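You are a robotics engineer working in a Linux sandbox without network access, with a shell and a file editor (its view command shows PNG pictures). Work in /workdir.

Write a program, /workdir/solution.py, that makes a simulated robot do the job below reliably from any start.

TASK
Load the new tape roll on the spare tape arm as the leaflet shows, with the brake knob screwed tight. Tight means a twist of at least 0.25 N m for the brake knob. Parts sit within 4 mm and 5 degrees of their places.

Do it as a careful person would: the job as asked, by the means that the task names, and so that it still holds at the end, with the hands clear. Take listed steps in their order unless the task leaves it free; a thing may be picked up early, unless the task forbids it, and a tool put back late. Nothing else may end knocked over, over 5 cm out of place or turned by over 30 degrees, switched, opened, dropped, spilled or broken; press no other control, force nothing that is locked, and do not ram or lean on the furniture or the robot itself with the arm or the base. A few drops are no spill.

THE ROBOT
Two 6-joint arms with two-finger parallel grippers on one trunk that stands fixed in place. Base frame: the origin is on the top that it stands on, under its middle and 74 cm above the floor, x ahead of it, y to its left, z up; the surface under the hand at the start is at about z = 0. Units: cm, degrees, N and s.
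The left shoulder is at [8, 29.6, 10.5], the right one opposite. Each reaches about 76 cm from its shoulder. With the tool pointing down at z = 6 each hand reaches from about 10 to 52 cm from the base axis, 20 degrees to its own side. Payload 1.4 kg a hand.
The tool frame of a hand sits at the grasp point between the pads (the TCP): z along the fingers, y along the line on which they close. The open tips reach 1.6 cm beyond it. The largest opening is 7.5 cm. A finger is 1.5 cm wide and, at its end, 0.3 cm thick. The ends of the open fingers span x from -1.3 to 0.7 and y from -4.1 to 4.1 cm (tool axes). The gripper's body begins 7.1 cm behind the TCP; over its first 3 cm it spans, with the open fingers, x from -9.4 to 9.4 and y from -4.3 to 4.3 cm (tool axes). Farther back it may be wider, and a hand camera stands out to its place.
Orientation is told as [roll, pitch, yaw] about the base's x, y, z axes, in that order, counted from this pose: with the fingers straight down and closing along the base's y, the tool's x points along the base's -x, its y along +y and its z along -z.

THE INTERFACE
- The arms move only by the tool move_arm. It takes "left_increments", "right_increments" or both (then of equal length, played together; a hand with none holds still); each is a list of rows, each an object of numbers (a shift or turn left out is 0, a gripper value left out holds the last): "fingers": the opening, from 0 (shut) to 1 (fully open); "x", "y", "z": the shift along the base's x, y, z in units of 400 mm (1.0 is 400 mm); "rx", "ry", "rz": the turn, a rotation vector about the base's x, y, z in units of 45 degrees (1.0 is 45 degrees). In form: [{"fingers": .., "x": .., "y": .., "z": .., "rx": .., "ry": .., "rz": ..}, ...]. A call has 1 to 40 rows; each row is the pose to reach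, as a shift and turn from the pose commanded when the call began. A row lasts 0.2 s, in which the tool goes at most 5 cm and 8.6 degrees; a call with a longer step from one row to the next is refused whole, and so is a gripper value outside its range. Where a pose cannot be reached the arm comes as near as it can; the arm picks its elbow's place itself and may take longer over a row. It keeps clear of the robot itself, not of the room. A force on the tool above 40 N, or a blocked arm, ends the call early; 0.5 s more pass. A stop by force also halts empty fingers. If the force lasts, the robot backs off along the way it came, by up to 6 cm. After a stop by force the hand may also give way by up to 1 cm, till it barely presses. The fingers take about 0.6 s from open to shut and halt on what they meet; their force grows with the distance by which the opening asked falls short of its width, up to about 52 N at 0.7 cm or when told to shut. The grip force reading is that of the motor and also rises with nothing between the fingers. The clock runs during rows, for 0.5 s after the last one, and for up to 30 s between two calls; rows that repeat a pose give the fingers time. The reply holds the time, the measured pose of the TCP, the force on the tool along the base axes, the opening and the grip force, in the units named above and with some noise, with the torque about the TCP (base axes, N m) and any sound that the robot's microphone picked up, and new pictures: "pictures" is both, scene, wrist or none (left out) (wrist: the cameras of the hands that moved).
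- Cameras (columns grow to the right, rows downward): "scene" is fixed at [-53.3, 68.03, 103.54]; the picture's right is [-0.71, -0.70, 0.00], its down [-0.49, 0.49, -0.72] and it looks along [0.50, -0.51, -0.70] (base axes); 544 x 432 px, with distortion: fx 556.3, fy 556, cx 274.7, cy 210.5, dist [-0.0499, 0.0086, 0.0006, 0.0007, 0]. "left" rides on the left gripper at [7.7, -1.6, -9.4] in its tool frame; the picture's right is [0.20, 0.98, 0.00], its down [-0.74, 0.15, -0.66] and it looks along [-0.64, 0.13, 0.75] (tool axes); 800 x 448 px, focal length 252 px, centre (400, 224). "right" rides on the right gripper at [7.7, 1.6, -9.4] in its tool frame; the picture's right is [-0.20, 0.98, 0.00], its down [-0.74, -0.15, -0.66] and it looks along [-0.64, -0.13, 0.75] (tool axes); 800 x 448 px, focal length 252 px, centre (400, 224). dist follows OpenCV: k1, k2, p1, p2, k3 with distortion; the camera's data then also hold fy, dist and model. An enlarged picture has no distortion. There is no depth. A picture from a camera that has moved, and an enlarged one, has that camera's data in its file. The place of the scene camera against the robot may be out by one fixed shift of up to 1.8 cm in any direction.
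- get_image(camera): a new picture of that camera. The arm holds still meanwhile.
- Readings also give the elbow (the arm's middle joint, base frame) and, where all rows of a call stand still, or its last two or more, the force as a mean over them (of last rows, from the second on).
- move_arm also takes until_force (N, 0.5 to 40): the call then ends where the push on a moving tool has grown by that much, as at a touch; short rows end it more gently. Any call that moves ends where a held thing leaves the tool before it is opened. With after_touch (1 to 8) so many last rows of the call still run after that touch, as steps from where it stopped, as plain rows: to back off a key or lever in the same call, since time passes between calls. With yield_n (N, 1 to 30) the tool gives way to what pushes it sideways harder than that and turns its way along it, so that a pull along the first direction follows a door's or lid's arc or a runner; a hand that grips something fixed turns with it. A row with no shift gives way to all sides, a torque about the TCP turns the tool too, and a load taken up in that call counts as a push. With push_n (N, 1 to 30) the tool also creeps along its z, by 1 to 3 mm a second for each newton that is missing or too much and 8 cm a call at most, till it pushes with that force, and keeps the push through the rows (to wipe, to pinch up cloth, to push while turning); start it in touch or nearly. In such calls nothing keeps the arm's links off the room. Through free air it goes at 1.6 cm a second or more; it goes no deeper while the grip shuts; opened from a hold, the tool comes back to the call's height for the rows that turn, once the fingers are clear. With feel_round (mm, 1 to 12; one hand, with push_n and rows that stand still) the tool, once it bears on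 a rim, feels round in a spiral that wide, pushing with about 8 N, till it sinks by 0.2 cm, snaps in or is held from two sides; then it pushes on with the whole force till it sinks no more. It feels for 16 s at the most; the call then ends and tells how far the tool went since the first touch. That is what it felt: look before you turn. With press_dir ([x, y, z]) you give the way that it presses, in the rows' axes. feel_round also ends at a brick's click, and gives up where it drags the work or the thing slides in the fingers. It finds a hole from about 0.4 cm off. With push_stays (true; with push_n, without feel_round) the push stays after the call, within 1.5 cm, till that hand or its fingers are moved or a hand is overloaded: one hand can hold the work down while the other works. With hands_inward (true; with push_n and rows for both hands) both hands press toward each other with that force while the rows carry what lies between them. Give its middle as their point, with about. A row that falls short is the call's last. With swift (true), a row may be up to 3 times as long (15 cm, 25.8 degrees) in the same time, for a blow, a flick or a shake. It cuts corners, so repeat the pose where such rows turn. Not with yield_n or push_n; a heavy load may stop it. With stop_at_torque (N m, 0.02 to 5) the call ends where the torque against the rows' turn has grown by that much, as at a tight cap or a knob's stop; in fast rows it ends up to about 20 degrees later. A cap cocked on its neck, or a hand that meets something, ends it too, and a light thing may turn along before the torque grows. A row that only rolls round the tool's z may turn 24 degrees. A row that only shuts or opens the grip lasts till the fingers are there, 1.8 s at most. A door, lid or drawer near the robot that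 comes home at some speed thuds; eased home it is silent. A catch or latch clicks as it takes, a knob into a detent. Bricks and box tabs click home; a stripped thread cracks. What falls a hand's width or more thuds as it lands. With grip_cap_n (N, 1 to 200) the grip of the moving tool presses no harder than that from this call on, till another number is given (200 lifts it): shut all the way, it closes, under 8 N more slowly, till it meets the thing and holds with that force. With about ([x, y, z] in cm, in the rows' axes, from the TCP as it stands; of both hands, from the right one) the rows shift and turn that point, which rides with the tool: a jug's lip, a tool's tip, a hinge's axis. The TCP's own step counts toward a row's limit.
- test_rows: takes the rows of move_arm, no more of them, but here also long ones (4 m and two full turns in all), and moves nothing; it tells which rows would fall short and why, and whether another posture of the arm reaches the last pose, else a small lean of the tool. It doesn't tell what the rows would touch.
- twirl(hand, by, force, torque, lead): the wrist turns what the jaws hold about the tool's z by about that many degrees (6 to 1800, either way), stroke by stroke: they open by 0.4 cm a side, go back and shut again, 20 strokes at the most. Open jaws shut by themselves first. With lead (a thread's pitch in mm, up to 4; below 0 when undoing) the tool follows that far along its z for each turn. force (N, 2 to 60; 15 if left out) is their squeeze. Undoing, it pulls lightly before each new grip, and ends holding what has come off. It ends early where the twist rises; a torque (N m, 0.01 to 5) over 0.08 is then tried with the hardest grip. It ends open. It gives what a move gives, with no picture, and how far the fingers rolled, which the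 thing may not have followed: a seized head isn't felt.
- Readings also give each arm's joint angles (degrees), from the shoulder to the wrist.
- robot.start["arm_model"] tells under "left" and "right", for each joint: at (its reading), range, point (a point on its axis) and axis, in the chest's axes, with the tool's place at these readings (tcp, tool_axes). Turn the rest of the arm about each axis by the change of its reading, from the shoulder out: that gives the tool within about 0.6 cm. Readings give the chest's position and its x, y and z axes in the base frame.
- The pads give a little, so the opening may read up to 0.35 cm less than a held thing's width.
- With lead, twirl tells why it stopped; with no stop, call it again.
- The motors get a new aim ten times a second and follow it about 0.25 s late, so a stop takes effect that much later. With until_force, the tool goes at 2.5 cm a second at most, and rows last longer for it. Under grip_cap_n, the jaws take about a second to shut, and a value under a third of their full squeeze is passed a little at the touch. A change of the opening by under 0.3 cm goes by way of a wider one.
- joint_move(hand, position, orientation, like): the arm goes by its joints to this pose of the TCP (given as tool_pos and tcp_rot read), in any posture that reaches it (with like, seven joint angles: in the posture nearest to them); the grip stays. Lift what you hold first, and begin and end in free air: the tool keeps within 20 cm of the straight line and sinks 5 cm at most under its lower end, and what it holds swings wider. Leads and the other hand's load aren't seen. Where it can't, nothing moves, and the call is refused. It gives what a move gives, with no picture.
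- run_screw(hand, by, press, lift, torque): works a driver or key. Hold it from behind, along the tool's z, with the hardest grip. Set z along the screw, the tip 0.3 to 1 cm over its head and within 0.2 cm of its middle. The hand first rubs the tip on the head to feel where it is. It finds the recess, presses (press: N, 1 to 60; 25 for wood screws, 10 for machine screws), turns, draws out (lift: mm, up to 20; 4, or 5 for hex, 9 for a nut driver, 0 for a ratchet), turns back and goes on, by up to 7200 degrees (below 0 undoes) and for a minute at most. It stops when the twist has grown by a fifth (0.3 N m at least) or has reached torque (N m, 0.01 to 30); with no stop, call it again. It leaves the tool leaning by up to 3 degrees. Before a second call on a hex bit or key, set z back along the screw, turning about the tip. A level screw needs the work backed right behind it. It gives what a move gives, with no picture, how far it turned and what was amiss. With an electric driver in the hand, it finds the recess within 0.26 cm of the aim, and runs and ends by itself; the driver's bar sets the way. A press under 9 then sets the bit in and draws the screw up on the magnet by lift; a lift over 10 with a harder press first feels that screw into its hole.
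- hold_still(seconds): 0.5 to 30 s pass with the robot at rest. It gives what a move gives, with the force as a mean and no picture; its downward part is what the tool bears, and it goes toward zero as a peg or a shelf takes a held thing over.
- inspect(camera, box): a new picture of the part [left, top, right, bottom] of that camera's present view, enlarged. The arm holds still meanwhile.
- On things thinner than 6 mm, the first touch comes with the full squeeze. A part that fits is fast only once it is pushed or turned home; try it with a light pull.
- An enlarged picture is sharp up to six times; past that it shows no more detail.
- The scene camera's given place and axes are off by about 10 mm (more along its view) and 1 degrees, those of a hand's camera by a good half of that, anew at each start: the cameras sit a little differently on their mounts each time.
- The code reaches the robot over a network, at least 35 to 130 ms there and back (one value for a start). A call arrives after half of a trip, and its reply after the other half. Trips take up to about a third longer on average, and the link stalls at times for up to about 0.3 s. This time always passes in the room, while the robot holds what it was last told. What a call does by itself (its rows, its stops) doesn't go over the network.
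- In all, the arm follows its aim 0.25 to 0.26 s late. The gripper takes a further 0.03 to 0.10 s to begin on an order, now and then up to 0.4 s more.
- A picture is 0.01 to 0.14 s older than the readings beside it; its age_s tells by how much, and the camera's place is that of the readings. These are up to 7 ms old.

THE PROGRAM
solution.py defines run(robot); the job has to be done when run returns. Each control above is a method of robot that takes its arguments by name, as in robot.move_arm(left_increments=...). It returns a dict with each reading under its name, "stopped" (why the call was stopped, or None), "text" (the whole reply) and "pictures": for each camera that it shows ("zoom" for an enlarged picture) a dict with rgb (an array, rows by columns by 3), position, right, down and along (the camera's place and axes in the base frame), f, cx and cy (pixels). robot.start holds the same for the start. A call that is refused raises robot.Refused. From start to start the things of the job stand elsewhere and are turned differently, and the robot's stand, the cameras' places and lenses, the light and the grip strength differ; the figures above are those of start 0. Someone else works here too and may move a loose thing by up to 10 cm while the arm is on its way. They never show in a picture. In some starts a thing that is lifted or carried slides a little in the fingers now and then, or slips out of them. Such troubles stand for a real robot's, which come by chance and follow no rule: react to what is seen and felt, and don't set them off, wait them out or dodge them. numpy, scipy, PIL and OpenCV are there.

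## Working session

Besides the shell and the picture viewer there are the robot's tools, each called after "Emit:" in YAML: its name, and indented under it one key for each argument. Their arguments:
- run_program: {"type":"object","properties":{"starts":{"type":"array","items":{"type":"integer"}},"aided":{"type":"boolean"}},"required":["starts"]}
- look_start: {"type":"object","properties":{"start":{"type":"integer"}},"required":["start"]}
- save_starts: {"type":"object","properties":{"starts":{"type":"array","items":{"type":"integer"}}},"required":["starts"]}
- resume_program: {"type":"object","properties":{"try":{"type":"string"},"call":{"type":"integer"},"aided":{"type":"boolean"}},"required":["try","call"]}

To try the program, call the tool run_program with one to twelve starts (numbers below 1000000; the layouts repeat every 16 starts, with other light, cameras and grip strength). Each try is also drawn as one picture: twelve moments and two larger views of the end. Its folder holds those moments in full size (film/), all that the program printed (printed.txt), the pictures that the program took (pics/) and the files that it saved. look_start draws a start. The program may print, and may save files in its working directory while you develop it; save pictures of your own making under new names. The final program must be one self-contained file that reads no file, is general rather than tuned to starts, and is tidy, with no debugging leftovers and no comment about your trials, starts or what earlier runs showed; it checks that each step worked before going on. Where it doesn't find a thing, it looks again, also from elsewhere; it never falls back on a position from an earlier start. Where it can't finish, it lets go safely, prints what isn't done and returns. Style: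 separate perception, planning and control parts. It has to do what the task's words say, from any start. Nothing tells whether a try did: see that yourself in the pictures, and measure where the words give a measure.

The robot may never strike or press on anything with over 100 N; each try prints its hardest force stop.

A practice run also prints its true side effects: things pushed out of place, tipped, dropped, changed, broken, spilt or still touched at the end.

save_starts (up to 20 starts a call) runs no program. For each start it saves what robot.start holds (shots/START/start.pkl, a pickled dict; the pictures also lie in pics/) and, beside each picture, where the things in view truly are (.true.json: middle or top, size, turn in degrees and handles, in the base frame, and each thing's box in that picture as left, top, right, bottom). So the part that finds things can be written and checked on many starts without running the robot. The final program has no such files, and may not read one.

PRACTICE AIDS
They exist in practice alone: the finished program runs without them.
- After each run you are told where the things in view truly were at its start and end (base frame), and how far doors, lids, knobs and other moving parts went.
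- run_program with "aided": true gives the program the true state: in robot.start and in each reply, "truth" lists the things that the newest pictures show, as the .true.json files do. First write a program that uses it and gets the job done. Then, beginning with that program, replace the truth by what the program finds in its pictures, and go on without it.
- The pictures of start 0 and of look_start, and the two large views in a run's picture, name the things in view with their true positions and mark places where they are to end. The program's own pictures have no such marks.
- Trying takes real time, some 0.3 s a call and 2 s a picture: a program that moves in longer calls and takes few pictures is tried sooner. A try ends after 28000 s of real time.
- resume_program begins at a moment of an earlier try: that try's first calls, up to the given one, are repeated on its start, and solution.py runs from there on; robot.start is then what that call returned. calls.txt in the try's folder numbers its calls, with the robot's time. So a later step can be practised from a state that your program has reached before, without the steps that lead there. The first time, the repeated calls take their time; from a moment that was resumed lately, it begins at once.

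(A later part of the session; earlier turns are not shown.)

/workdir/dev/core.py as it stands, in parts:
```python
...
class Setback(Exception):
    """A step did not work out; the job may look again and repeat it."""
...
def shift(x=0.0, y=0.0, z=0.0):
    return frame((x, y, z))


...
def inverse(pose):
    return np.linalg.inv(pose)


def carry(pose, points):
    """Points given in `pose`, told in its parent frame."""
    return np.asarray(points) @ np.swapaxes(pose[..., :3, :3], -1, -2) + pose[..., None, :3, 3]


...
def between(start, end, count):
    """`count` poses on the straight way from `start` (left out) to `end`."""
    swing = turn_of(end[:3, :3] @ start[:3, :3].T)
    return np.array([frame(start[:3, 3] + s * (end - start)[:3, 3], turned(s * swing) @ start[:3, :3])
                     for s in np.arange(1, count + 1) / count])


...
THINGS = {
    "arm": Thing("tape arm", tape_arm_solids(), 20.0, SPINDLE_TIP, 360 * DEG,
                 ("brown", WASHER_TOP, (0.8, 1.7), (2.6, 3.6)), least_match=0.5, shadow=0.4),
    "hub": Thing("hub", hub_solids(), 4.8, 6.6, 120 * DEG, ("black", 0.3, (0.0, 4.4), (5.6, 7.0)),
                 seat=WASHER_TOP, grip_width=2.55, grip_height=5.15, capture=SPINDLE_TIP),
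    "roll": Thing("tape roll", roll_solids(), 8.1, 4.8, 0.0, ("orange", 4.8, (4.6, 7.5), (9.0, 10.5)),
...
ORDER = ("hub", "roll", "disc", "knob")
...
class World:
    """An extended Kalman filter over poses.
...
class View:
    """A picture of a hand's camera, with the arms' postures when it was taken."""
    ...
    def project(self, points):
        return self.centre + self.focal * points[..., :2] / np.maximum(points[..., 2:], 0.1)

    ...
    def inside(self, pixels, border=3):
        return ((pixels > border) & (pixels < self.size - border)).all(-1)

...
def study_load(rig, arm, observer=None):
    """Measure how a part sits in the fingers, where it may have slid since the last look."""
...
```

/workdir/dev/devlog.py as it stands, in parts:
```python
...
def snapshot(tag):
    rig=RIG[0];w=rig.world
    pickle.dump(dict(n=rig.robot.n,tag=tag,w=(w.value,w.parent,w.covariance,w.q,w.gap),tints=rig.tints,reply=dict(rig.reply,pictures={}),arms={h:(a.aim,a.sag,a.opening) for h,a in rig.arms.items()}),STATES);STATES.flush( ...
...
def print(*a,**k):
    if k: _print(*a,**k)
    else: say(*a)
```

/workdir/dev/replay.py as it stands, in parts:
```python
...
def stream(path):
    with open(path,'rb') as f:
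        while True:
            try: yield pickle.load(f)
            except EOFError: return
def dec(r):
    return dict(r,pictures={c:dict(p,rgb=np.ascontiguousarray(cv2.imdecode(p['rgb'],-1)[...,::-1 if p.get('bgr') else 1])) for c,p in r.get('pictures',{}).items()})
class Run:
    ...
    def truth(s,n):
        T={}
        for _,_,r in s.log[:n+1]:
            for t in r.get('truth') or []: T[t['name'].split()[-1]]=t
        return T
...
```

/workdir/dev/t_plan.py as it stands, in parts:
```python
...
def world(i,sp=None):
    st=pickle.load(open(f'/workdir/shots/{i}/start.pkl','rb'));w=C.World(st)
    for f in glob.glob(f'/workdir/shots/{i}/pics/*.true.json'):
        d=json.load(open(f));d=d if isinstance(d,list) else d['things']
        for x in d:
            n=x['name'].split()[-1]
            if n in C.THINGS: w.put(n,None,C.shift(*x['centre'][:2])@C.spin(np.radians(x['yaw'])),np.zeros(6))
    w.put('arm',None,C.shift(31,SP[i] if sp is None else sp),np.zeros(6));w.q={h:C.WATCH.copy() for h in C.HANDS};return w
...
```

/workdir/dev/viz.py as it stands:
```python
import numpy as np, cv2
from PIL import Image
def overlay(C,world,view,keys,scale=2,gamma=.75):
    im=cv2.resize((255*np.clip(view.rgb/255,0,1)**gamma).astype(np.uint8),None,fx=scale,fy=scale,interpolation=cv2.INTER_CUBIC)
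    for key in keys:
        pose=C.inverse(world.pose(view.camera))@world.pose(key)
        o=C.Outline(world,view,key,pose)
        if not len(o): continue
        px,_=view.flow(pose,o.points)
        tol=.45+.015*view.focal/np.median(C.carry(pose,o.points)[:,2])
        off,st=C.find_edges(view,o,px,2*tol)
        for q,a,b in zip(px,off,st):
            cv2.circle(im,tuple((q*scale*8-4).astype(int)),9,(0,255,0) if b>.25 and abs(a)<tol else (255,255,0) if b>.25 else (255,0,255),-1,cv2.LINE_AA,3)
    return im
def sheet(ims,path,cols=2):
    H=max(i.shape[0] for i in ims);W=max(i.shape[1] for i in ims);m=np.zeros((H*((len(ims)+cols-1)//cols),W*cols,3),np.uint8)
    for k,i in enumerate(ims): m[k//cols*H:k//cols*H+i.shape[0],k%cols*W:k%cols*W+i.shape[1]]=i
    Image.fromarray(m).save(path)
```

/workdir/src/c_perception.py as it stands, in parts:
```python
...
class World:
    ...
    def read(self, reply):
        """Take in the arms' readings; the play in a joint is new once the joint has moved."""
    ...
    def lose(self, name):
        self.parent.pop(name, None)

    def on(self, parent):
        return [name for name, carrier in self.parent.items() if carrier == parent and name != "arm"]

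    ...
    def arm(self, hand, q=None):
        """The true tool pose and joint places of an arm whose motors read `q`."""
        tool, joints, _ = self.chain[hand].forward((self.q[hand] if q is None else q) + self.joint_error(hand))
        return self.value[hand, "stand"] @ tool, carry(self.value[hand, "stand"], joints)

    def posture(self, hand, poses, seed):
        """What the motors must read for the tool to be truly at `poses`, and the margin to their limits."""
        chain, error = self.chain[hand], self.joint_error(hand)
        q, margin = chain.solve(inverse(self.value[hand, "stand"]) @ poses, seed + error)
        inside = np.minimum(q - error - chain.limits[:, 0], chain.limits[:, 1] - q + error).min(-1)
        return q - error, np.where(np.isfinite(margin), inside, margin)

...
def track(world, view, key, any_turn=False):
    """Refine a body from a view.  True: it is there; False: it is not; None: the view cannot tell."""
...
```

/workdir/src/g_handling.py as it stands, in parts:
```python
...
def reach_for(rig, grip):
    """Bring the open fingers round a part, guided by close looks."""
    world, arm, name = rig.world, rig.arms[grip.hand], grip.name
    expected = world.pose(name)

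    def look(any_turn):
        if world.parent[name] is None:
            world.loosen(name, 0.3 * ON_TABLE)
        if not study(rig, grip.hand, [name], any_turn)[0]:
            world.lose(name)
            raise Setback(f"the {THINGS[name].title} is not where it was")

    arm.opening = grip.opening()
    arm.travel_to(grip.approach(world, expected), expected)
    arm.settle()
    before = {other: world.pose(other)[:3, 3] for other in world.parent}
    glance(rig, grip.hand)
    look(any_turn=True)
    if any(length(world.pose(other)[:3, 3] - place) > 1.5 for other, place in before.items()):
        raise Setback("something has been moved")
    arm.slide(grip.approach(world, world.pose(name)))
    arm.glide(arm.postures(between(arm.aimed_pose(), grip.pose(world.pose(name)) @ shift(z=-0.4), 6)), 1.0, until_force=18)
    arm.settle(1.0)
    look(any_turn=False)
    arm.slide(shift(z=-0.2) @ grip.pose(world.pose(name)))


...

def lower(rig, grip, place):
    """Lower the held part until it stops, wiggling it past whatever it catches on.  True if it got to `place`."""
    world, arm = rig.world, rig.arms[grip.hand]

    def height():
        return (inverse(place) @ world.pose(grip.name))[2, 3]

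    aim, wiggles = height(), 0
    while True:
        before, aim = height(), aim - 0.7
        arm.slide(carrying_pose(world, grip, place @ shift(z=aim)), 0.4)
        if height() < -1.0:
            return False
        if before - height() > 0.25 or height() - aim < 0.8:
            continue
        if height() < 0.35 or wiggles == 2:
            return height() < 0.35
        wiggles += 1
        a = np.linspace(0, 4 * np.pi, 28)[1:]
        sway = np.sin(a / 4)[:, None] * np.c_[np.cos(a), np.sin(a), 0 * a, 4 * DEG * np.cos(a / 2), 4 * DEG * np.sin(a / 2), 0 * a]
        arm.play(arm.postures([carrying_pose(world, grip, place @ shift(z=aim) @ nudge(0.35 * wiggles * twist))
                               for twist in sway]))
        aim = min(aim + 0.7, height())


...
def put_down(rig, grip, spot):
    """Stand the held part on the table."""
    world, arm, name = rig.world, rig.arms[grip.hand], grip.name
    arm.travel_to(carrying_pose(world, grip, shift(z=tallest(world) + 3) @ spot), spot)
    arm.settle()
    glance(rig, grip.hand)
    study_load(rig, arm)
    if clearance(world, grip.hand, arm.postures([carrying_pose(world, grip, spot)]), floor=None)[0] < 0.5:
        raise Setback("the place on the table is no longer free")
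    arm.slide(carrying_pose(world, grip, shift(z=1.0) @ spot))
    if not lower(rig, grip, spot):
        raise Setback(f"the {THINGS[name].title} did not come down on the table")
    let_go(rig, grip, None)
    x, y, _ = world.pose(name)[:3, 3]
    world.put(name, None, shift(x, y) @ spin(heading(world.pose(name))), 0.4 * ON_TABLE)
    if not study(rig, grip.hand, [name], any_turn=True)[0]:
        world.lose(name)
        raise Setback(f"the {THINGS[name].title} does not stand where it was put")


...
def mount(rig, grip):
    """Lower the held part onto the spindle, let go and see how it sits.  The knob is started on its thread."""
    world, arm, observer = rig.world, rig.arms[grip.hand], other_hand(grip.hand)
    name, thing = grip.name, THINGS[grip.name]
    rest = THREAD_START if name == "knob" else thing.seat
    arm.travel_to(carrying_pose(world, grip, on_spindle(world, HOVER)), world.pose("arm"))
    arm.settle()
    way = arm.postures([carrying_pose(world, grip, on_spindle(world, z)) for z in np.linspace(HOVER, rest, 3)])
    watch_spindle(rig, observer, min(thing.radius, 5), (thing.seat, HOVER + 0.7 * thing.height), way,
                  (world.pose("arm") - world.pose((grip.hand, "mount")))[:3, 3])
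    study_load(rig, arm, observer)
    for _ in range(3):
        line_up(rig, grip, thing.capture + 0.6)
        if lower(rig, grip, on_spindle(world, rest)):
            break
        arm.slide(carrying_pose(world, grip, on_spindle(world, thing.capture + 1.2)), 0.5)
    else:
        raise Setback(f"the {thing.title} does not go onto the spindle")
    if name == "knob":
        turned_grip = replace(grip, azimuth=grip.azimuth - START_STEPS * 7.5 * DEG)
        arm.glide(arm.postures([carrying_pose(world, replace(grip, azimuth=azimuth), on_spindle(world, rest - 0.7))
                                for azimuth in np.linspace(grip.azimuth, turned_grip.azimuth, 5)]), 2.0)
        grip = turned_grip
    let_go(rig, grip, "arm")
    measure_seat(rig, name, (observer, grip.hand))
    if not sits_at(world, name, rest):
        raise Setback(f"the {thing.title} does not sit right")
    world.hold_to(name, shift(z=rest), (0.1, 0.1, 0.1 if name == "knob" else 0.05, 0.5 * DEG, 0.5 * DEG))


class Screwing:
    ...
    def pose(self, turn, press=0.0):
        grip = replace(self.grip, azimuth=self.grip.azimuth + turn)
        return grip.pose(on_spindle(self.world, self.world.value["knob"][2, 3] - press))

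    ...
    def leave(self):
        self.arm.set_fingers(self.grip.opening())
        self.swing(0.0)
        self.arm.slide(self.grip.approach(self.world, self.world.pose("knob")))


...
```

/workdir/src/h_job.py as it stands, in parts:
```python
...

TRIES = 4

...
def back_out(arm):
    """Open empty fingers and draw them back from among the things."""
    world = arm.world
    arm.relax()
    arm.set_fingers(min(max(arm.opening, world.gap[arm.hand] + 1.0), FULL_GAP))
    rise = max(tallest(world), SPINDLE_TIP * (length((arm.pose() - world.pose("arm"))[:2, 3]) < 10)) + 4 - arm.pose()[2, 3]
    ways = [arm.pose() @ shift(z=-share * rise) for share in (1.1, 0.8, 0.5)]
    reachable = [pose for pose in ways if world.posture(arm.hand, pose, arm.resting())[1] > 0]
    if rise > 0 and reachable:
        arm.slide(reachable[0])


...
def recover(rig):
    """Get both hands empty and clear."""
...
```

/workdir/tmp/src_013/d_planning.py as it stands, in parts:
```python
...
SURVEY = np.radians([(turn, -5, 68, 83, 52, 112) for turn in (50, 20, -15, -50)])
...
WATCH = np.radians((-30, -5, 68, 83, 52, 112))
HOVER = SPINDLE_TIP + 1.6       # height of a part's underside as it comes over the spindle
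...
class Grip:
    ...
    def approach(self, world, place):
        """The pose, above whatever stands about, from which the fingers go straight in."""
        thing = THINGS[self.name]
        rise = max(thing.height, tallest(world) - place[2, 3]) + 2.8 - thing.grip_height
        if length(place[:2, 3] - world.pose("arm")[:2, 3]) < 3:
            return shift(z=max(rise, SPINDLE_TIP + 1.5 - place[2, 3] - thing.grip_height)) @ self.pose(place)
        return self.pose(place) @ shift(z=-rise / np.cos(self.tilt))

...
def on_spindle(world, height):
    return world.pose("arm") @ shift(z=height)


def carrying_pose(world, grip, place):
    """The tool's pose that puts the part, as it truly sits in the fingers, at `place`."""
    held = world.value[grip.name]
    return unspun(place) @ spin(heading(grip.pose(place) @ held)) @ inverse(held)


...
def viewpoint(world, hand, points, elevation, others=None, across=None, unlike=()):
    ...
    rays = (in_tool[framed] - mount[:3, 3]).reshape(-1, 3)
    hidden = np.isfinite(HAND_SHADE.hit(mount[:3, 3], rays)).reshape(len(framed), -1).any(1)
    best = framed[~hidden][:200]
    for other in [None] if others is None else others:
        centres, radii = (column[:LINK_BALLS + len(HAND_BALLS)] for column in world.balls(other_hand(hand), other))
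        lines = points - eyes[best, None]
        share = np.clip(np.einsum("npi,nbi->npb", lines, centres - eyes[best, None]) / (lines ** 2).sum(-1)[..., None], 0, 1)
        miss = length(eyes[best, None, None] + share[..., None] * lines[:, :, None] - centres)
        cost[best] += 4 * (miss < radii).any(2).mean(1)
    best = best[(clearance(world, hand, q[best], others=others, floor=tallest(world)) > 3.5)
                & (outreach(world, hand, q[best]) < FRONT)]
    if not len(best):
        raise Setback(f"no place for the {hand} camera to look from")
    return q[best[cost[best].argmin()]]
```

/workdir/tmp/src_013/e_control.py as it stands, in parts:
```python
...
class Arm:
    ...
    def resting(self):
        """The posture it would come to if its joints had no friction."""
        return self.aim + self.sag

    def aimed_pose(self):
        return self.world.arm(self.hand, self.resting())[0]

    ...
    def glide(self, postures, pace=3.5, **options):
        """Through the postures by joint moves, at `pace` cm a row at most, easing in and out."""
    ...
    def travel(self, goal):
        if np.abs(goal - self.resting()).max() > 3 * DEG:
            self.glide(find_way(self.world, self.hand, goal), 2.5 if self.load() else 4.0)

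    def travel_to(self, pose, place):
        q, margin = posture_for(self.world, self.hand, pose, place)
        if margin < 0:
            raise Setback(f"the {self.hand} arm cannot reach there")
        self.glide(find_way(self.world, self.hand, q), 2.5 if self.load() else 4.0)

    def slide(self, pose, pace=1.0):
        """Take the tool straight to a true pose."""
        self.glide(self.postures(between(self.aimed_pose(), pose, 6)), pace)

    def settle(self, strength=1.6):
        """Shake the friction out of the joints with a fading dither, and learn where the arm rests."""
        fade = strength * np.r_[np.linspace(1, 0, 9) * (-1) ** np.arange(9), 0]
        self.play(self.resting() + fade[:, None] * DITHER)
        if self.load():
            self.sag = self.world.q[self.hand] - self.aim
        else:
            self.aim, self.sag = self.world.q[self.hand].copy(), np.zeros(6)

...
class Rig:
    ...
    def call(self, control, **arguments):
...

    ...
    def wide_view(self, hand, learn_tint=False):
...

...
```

View /workdir/tmp/a.png

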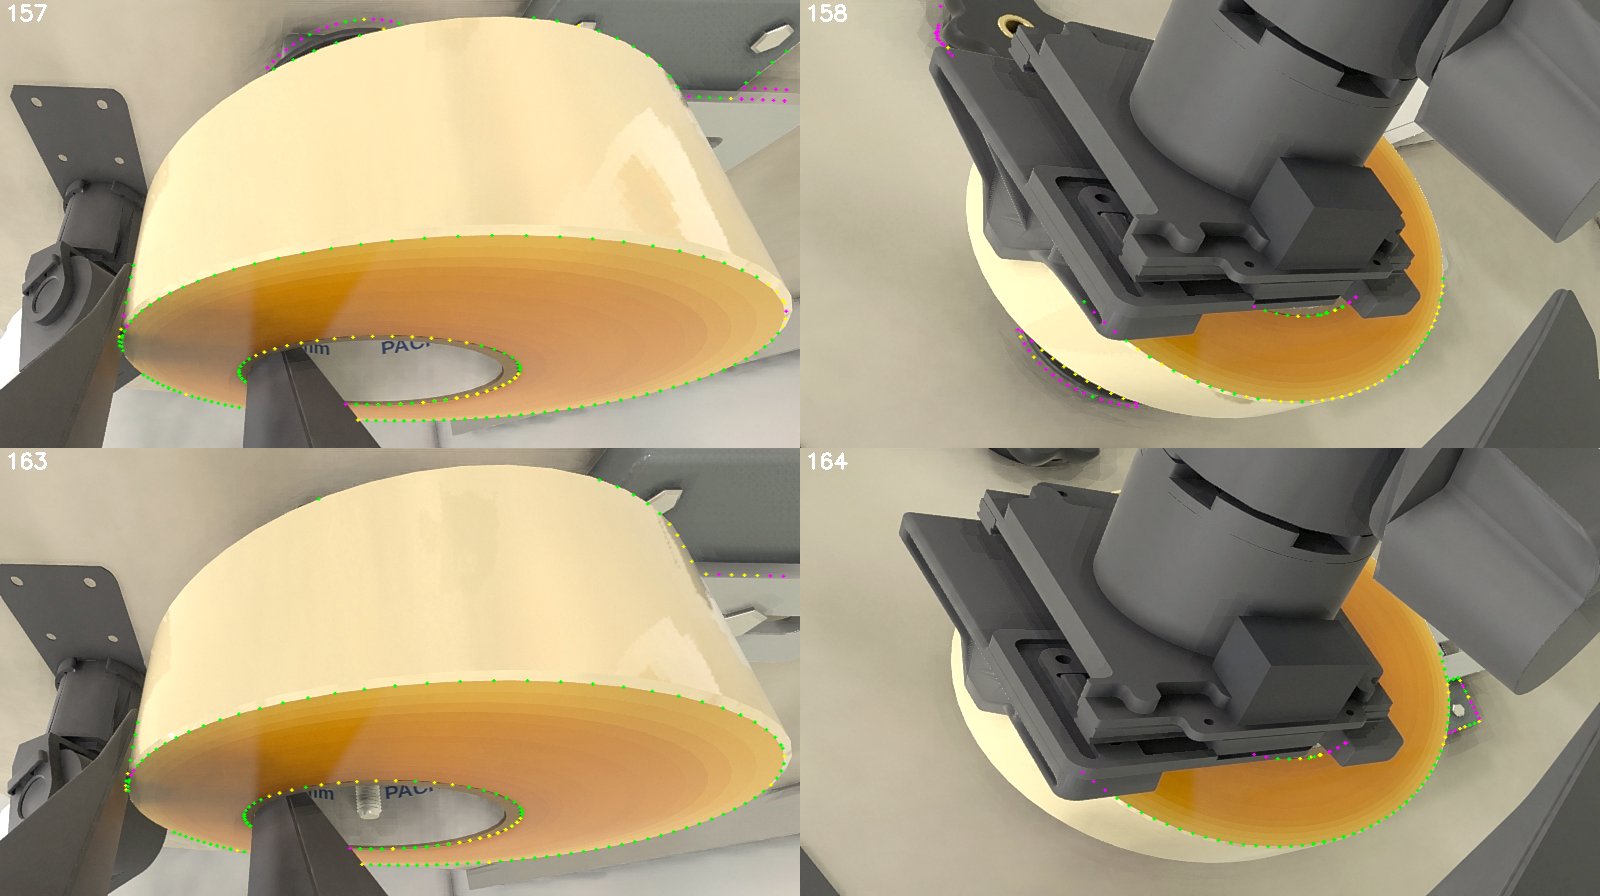

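```bash
cd /workdir && export OMP_NUM_THREADS=1 && python - <<'E'
def sub(p,*pairs):
    p='/workdir/src/'+p;s=open(p).read()
    for a,b in pairs:
        assert s.count(a)==1,(p,a,s.count(a))
        s=s.replace(a,b)
    open(p,'w').write(s)
sub('d_planning.py',("[:1500]","[:4000]"),("[:200]","[:700]"),("cost[best] += 4 * (miss","cost[best] += 5 * (miss"))
sub('g_handling.py',
('''def lower(rig, grip, place):
    """Lower the held part until it stops, wiggling it past whatever it catches on.  True if it got to `place`."""''',
'''def lower(rig, grip, place, slack):
    """Lower the held part until it stops, wiggling it past whatever it catches on.

    True if it stopped within `slack` above `place`.
    """'''),
('''        if height() < 0.35 or wiggles == 2:
            return height() < 0.35
''','''        if height() > slack:
            study_load(rig, arm)
        if height() < slack or wiggles == 2:
            return height() < slack
'''),
("lower(rig, grip, spot):","lower(rig, grip, spot, 0.8):"),
("lower(rig, grip, on_spindle(world, rest)):","lower(rig, grip, on_spindle(world, rest), min(0.35 * (thing.capture - rest), 0.9)):"),
("    arm.slide(grip.approach(world, world.pose(name)))\n\n\ndef put_down","    arm.withdraw(grip.approach(world, world.pose(name)))\n\n\ndef put_down"),
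("self.arm.slide(self.grip.approach(","self.arm.withdraw(self.grip.approach("),
)
sub('e_control.py',('''    def settle(self''','''    def withdraw(self, pose):
        """Take the tool straight toward a true pose, as far as the arm reaches."""
        q, margin = self.world.posture(self.hand, between(self.aimed_pose(), pose, 12), self.resting())
        reachable = q[np.minimum.accumulate(margin) > 0]
        if len(reachable):
            self.glide(reachable, 1.0)

    def settle(self'''))
sub('h_job.py',("TRIES = 4","TRIES = 12"),('''    ways = [arm.pose() @ shift(z=-share * rise) for share in (1.1, 0.8, 0.5)]
    reachable = [pose for pose in ways if world.posture(arm.hand, pose, arm.resting())[1] > 0]
    if rise > 0 and reachable:
        arm.slide(reachable[0])
''','''    if rise > 0:
        arm.withdraw(arm.pose() @ shift(z=-1.1 * rise))
'''))
E
cat > dev/drops.py <<'E'
class Finished(BaseException): pass
PLAN={}
_mount=mount
def mount(rig,grip):
    w=rig.world;arm=rig.arms[grip.hand];name=grip.name
    if PLAN['left'].get(name,0)==0: return _mount(rig,grip)
    PLAN['left'][name]-=1
    share=PLAN['rng'].uniform(.1,.95);call=rig.call
    def dropping(control,**k):
        rows=k[arm.hand+'_increments']
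        for r in rows[int(share*len(rows)):]: r['fingers']=(THINGS[name].grip_width+.7)/7.5
        rig.call=call
        try: return call(control,**k)
        finally: w.lose(name);arm.opening=THINGS[name].grip_width+.7
    rig.call=dropping
    try: arm.travel_to(carrying_pose(w,grip,on_spindle(w,HOVER)),w.pose('arm'))
    except Stopped: pass
    arm.sag=np.zeros(6)
    recover(rig);rig.robot.get_image(camera='scene')
    t=rig.robot.truth[name];print('DROP',name,round(share,2),t['centre'],t['tilt'])
    if t['tilt']>2 or abs(t['centre'][2]-THINGS[name].height/2)>.3:
        snapshot('dropped');print('resume at',rig.robot.n)
        for a in rig.arms.values():
            for q in SURVEY:
                a.travel(q);v=rig.wide_view(a.hand);track(w,v,a.hand)
            a.travel(WATCH)
        raise Finished
    if not any(PLAN['left'].values()): raise Finished
    raise Setback('dropped')
_run=run
def run(robot):
    PLAN['rng']=rng=np.random.default_rng(int(abs(robot.start['left_tool_pos'][0]*1e4+robot.start['right_tool_pos'][1]*100)))
    import os
    k=len([f for f in os.listdir('/workdir/tmp/dropcount')]) if os.path.isdir('/workdir/tmp/dropcount') else int(rng.integers(4))
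    try: open(f'/workdir/tmp/dropcount/{k}','w')
    except Exception: k=int(rng.integers(4))
    PLAN['left']={ORDER[k%4]:6}
    try: _run(robot)
    except Finished: pass
E
mkdir -p tmp/dropcount; python build.py devlog drops
```

```text
(no output)
```

Emit:
run_program:
  starts: [16,17,18,19,21,22,23,25,26,28,30,31]
  aided: true

```text
start 16: the program ran to its end; ended at 576 s after 274 calls; force stops 0; side effects: none; picture: runs/015_start16/film.png
truly, at the start (base frame, cm): ribbed roll hub middle [21.0, -14.2, 3.3], turned 172.0 degrees; new sealer tape roll middle [22.4, 35.8, 2.4], turned 163.0 degrees; keeper disc middle [23.9, -43.0, 1.0], turned 48.0 degrees; brake knob middle [28.4, 10.7, 1.2], turned 16.0 degrees; leaflet middle [49.2, 14.8, 13.3], turned -87.0 degrees
truly, at the end (base frame, cm): ribbed roll hub middle [21.0, 0.0, 6.4], turned 164.0 degrees; new sealer tape roll middle [20.9, -0.1, 5.9], turned 54.0 degrees; keeper disc middle [21.0, -0.1, 9.3], turned 176.0 degrees; brake knob middle [28.2, 0.5, 9.5], turned 80.0 degrees; leaflet middle [49.2, 14.8, 13.3], turned -87.0 degrees
[195] DROP knob 0.22 [31.0, 14.2, 1.2] 0
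[195] Setback: dropped.
[225] DROP knob 0.28 [29.3, 10.2, 1.2] 0
[225] Setback: dropped.
[256] DROP knob 0.71 [28.2, 0.5, 9.5] 0
[256] resume at 256

start 17: the program ran to its end; ended at 331 s after 163 calls; force stops 0; side effects: none; picture: runs/015_start17/film.png
truly, at the start (base frame, cm): ribbed roll hub middle [24.5, -30.9, 3.3], turned -147.0 degrees; new sealer tape roll middle [18.1, 4.7, 2.4], turned 111.0 degrees; keeper disc middle [31.1, -52.2, 1.0], turned 60.0 degrees; brake knob middle [21.7, -18.3, 1.2], turned 89.0 degrees; leaflet middle [52.2, 10.0, 13.3], turned -79.0 degrees
truly, at the end (base frame, cm): ribbed roll hub middle [31.0, -20.0, 6.4], turned -102.0 degrees; new sealer tape roll middle [32.2, -9.4, 4.4], turned 58.0 degrees; keeper disc middle [31.1, -52.2, 1.0], turned 60.0 degrees; brake knob middle [14.2, -15.3, 1.2], turned 112.0 degrees; leaflet middle [52.2, 10.0, 13.3], turned -79.0 degrees
[53] Setback: something has been moved.
[145] DROP roll 0.64 [32.2, -9.4, 4.4] 15
[145] resume at 145

start 18: the program ran to its end; ended at 414 s after 196 calls; force stops 0; side effects: none; picture: runs/015_start18/film.png
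truly, at the start (base frame, cm): ribbed roll hub middle [30.8, -1.0, 3.3], turned 140.0 degrees; new sealer tape roll middle [29.5, 41.9, 2.4], turned -85.0 degrees; keeper disc middle [5.7, -13.7, 1.0], turned -28.0 degrees; brake knob middle [33.5, -21.7, 1.2], turned -52.0 degrees; leaflet middle [57.0, 37.4, 13.3], turned -87.0 degrees
truly, at the end (base frame, cm): ribbed roll hub middle [26.0, 15.0, 6.4], turned 154.0 degrees; new sealer tape roll middle [25.9, 15.1, 5.9], turned -156.0 degrees; keeper disc middle [26.0, 15.1, 9.3], turned 40.0 degrees; brake knob middle [29.5, 9.8, 10.7], turned 43.0 degrees; leaflet middle [57.0, 37.4, 13.3], turned -87.0 degrees
[178] DROP knob 0.92 [29.5, 9.8, 10.7] 90
[178] resume at 178

start 19: the program ran to its end; ended at 305 s after 147 calls; force stops 0; side effects: none; picture: runs/015_start19/film.png
truly, at the start (base frame, cm): ribbed roll hub middle [46.9, -30.4, 3.3], turned 31.0 degrees; new sealer tape roll middle [38.4, 24.5, 2.4], turned -43.0 degrees; keeper disc middle [12.4, 9.7, 1.0], turned 121.0 degrees; brake knob middle [20.4, -14.9, 1.2], turned -130.0 degrees; leaflet middle [63.4, 38.9, 13.3], turned -90.0 degrees
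truly, at the end (base frame, cm): ribbed roll hub middle [31.1, 10.0, 6.4], turned 99.0 degrees; new sealer tape roll middle [29.2, 10.1, 8.2], turned -61.0 degrees; keeper disc middle [12.4, 9.7, 1.0], turned 121.0 degrees; brake knob middle [20.4, -14.9, 1.2], turned -130.0 degrees; leaflet middle [63.4, 38.9, 13.3], turned -90.0 degrees
[97] DROP roll 0.14 [35.7, 24.8, 2.4] 0
[97] Setback: dropped.
[129] DROP roll 0.83 [29.2, 10.1, 8.2] 32
[129] resume at 129

start 21: the program ran to its end; ended at 466 s after 214 calls; force stops 0; side effects: ta hub was dropped, not set down; picture: runs/015_start21/film.png
truly, at the start (base frame, cm): ribbed roll hub middle [21.6, -19.3, 3.3], turned 85.0 degrees; new sealer tape roll middle [29.6, 10.5, 2.4], turned 51.0 degrees; keeper disc middle [34.4, -33.6, 1.0], turned -75.0 degrees; brake knob middle [31.4, -20.1, 1.2], turned -60.0 degrees; leaflet middle [58.5, 18.9, 13.3], turned -91.0 degrees
truly, at the end (base frame, cm): ribbed roll hub middle [22.6, -8.0, 3.3], turned 73.0 degrees; new sealer tape roll middle [29.6, 10.5, 2.4], turned 51.0 degrees; keeper disc middle [34.4, -33.6, 1.0], turned -75.0 degrees; brake knob middle [31.4, -20.1, 1.2], turned -60.0 degrees; leaflet middle [58.5, 18.9, 13.3], turned -91.0 degrees
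[26] Setback: something has been moved.
[53] DROP hub 0.18 [16.8, -16.3, 3.3] 0
[53] Setback: dropped.
[81] DROP hub 0.24 [18.7, -12.2, 3.3] 0
[81] Setback: dropped.
[100] Setback: the hub slipped out of the fingers.
[101] While clearing the hands: the left arm stopped: stopped in row 1 (right hand): the held thing left the tool; the commanded pose is now the measured one.
[130] DROP hub 0.67 [18.5, -7.9, 3.3] 0
[130] Setback: dropped.
[158] DROP hub 0.36 [17.9, -10.5, 3.3] 0
[158] Setback: dropped.
[186] DROP hub 0.5 [21.9, -7.1, 3.3] 0
[186] Setback: dropped.
[214] DROP hub 0.37 [22.6, -8.0, 3.3] 0

start 22: the program ran to its end; ended at 130 s after 61 calls; force stops 0; side effects: none; picture: runs/015_start22/film.png
truly, at the start (base frame, cm): ribbed roll hub middle [13.2, -11.1, 3.3], turned 151.0 degrees; new sealer tape roll middle [21.8, 14.0, 2.4], turned 0.0 degrees; keeper disc middle [27.8, -23.3, 1.0], turned 22.0 degrees; brake knob middle [41.0, -13.9, 1.2], turned 61.0 degrees; leaflet middle [53.4, 33.3, 13.3], turned -107.0 degrees
truly, at the end (base frame, cm): ribbed roll hub middle [21.0, -1.0, 2.8], turned 72.0 degrees; new sealer tape roll middle [21.8, 14.0, 2.4], turned 0.0 degrees; keeper disc middle [27.8, -23.3, 1.0], turned 22.0 degrees; brake knob middle [41.0, -13.9, 1.2], turned 61.0 degrees; leaflet middle [53.4, 33.3, 13.3], turned -107.0 degrees
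[43] DROP hub 0.86 [21.0, -1.0, 2.8] 119
[43] resume at 43

start 23: the program ran to its end; ended at 183 s after 89 calls; force stops 0; side effects: none; picture: runs/015_start23/film.png
truly, at the start (base frame, cm): ribbed roll hub middle [31.5, -39.6, 3.3], turned -93.0 degrees; new sealer tape roll middle [26.7, -2.0, 2.4], turned 42.0 degrees; keeper disc middle [31.9, -53.7, 1.0], turned 72.0 degrees; brake knob middle [19.0, -18.4, 1.2], turned -152.0 degrees; leaflet middle [55.4, 7.2, 13.3], turned -97.0 degrees
truly, at the end (base frame, cm): ribbed roll hub middle [41.8, -43.0, 2.8], turned 108.0 degrees; new sealer tape roll middle [26.7, -2.0, 2.4], turned 42.0 degrees; keeper disc middle [31.9, -53.7, 1.0], turned 72.0 degrees; brake knob middle [19.0, -18.4, 1.2], turned -152.0 degrees; leaflet middle [55.4, 7.2, 13.3], turned -97.0 degrees
[43] DROP hub 0.19 [30.9, -37.5, 3.3] 0
[43] Setback: dropped.
[71] DROP hub 0.83 [41.8, -43.0, 2.8] 119
[71] resume at 71

start 25: the program ran to its end; ended at 396 s after 194 calls; force stops 0; side effects: none; picture: runs/015_start25/film.png
truly, at the start (base frame, cm): ribbed roll hub middle [19.5, -21.8, 3.3], turned 108.0 degrees; new sealer tape roll middle [34.9, 39.5, 2.4], turned -119.0 degrees; keeper disc middle [37.2, -45.1, 1.0], turned -164.0 degrees; brake knob middle [16.7, 6.3, 1.2], turned -134.0 degrees; leaflet middle [59.7, 30.1, 13.3], turned -91.0 degrees
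truly, at the end (base frame, cm): ribbed roll hub middle [31.0, 0.0, 6.4], turned 121.0 degrees; new sealer tape roll middle [31.0, -0.1, 5.9], turned -160.0 degrees; keeper disc middle [34.0, -2.4, 11.5], turned -90.0 degrees; brake knob middle [16.7, 6.3, 1.2], turned -134.0 degrees; leaflet middle [59.7, 30.1, 13.3], turned -91.0 degrees
[26] Setback: something has been moved.
[148] DROP disc 0.25 [39.9, -36.2, 1.0] 0
[148] Setback: dropped.
[176] DROP disc 0.92 [34.0, -2.4, 11.5] 27
[176] resume at 176

start 26: the program ran to its end; ended at 453 s after 235 calls; force stops 0; side effects: none; picture: runs/015_start26/film.png
truly, at the start (base frame, cm): ribbed roll hub middle [18.4, -1.4, 3.3], turned -177.0 degrees; new sealer tape roll middle [31.1, 36.3, 2.4], turned -115.0 degrees; keeper disc middle [18.7, -19.4, 1.0], turned -51.0 degrees; brake knob middle [44.0, -2.7, 1.2], turned 40.0 degrees; leaflet middle [57.7, 37.0, 13.3], turned -97.0 degrees
truly, at the end (base frame, cm): ribbed roll hub middle [31.0, 10.0, 6.4], turned -148.0 degrees; new sealer tape roll middle [31.1, 9.9, 5.9], turned 179.0 degrees; keeper disc middle [31.0, 10.0, 9.3], turned -43.0 degrees; brake knob middle [44.0, -2.7, 1.2], turned 40.0 degrees; leaflet middle [57.7, 37.0, 13.3], turned -97.0 degrees
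[133] DROP disc 0.41 [26.3, -10.6, 1.0] 0
[133] Setback: dropped.
[161] DROP disc 0.19 [27.6, -7.8, 1.0] 0
[161] Setback: dropped.
[189] DROP disc 0.24 [27.4, -3.7, 1.0] 0
[189] Setback: dropped.
[217] DROP disc 0.89 [31.0, 10.0, 9.3] 0
[217] resume at 217

start 28: the program ran to its end; ended at 531 s after 258 calls; force stops 0; side effects: none; picture: runs/015_start28/film.png
truly, at the start (base frame, cm): ribbed roll hub middle [22.8, -4.9, 3.3], turned -91.0 degrees; new sealer tape roll middle [22.2, 46.6, 2.4], turned -138.0 degrees; keeper disc middle [17.9, 10.4, 1.0], turned -48.0 degrees; brake knob middle [24.1, 26.9, 1.2], turned 166.0 degrees; leaflet middle [55.6, 53.9, 13.3], turned -108.0 degrees
truly, at the end (base frame, cm): ribbed roll hub middle [31.0, 20.0, 6.4], turned -46.0 degrees; new sealer tape roll middle [31.0, 20.0, 5.9], turned 156.0 degrees; keeper disc middle [30.9, 20.1, 9.3], turned -99.0 degrees; brake knob middle [45.8, -6.4, 1.2], turned -52.0 degrees; leaflet middle [55.6, 53.9, 13.3], turned -108.0 degrees
[26] Setback: something has been moved.
[240] DROP knob 0.95 [45.8, -6.4, 1.2] 180
[240] resume at 240

start 30: the program ran to its end; ended at 365 s after 180 calls; force stops 0; side effects: none; picture: runs/015_start30/film.png
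truly, at the start (base frame, cm): ribbed roll hub middle [30.2, -34.8, 3.3], turned -122.0 degrees; new sealer tape roll middle [32.6, 7.3, 2.4], turned -169.0 degrees; keeper disc middle [36.8, -57.1, 1.0], turned -105.0 degrees; brake knob middle [21.0, -12.1, 1.2], turned -172.0 degrees; leaflet middle [59.6, 12.5, 13.3], turned -80.0 degrees
truly, at the end (base frame, cm): ribbed roll hub middle [31.0, -15.0, 6.4], turned -55.0 degrees; new sealer tape roll middle [33.2, 5.5, 2.4], turned 169.0 degrees; keeper disc middle [36.8, -57.1, 1.0], turned -105.0 degrees; brake knob middle [14.3, -12.6, 1.2], turned 136.0 degrees; leaflet middle [59.6, 12.5, 13.3], turned -80.0 degrees
[33] Setback: the hub slipped out of the fingers.
[34] While clearing the hands: the left arm stopped: stopped in row 2 (right hand): the held thing left the tool; the commanded pose is now the measured one.
[55] Setback: the hub slipped out of the fingers.
[56] While clearing the hands: the left arm stopped: stopped in row 2 (right hand): the held thing left the tool; the commanded pose is now the measured one.
[162] DROP roll 0.72 [33.2, 5.5, 2.4] 180
[162] resume at 162

start 31: the program ran to its end; ended at 429 s after 214 calls; force stops 0; side effects: none; picture: runs/015_start31/film.png
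truly, at the start (base frame, cm): ribbed roll hub middle [20.9, 9.8, 3.3], turned -111.0 degrees; new sealer tape roll middle [31.9, 26.7, 2.4], turned -3.0 degrees; keeper disc middle [28.3, -33.5, 1.0], turned 99.0 degrees; brake knob middle [19.7, -5.7, 1.2], turned -133.0 degrees; leaflet middle [59.8, 30.6, 13.3], turned -85.0 degrees
truly, at the end (base frame, cm): ribbed roll hub middle [31.0, 0.0, 6.4], turned -130.0 degrees; new sealer tape roll middle [31.0, 0.1, 5.9], turned -28.0 degrees; keeper disc middle [32.7, -33.5, 1.0], turned -69.0 degrees; brake knob middle [14.5, -5.8, 1.2], turned -123.0 degrees; leaflet middle [59.8, 30.6, 13.3], turned -85.0 degrees
[166] DROP disc 0.38 [36.5, -21.0, 1.0] 0
[166] Setback: dropped.
[196] DROP disc 0.58 [32.7, -33.5, 1.0] 180
[196] resume at 196
```

```bash
cd /workdir && export OMP_NUM_THREADS=1 && cat > dev/dropset.py <<'E'
import sys;sys.path.insert(0,'/workdir/dev')
from replay import *
from core import *
CASES={16:(256,'knob'),17:(145,'roll'),18:(178,'knob'),19:(129,'roll'),22:(43,'hub'),23:(71,'hub'),25:(176,'disc'),26:(217,'disc'),28:(240,'knob'),30:(162,'roll'),31:(196,'disc')}
def case(s):
    n,name=CASES[s];R=Run(f'015_start{s}');st=[x for x in stream(f'/workdir/runs/015_start{s}/states.pkl') if x['tag']=='dropped'][-1]
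    w=World(R.start);w.value,w.parent,w.covariance,w.q,w.gap=st['w'];views=[];reply=st['reply']
    for c,k,r in R.log[n+1:]:
        if c=='get_image': h=k['camera'];views.append(View(h,dec(r)['pictures'][h],reply,np.median(st['tints'][h],axis=0)))
        else: reply=r
    return w,views,name,R.truth(len(R.log))[name],R
if __name__=='__main__':
    ims=[]
    for s in CASES:
        w,views,name,t,R=case(s);crops=[]
        for v in views:
            w.read(v.reply);p=carry(inverse(w.pose(v.camera)),[t['centre']])[0];px=v.project(p[None])[0]
            if p[2]>5 and v.inside(px,10): crops.append(cv2.resize(cv2.getRectSubPix(v.rgb,(100,80),tuple(px)),None,fx=2,fy=2,interpolation=cv2.INTER_CUBIC))
        crops=(crops+[np.zeros((160,200,3))]*8)[:8];ims.append((255*np.clip(np.hstack(crops)/255,0,1)**.75).astype(np.uint8))
    sheet(ims,'/workdir/tmp/a.png',1)
E
python dev/dropset.py
```

```text
(no output)
```

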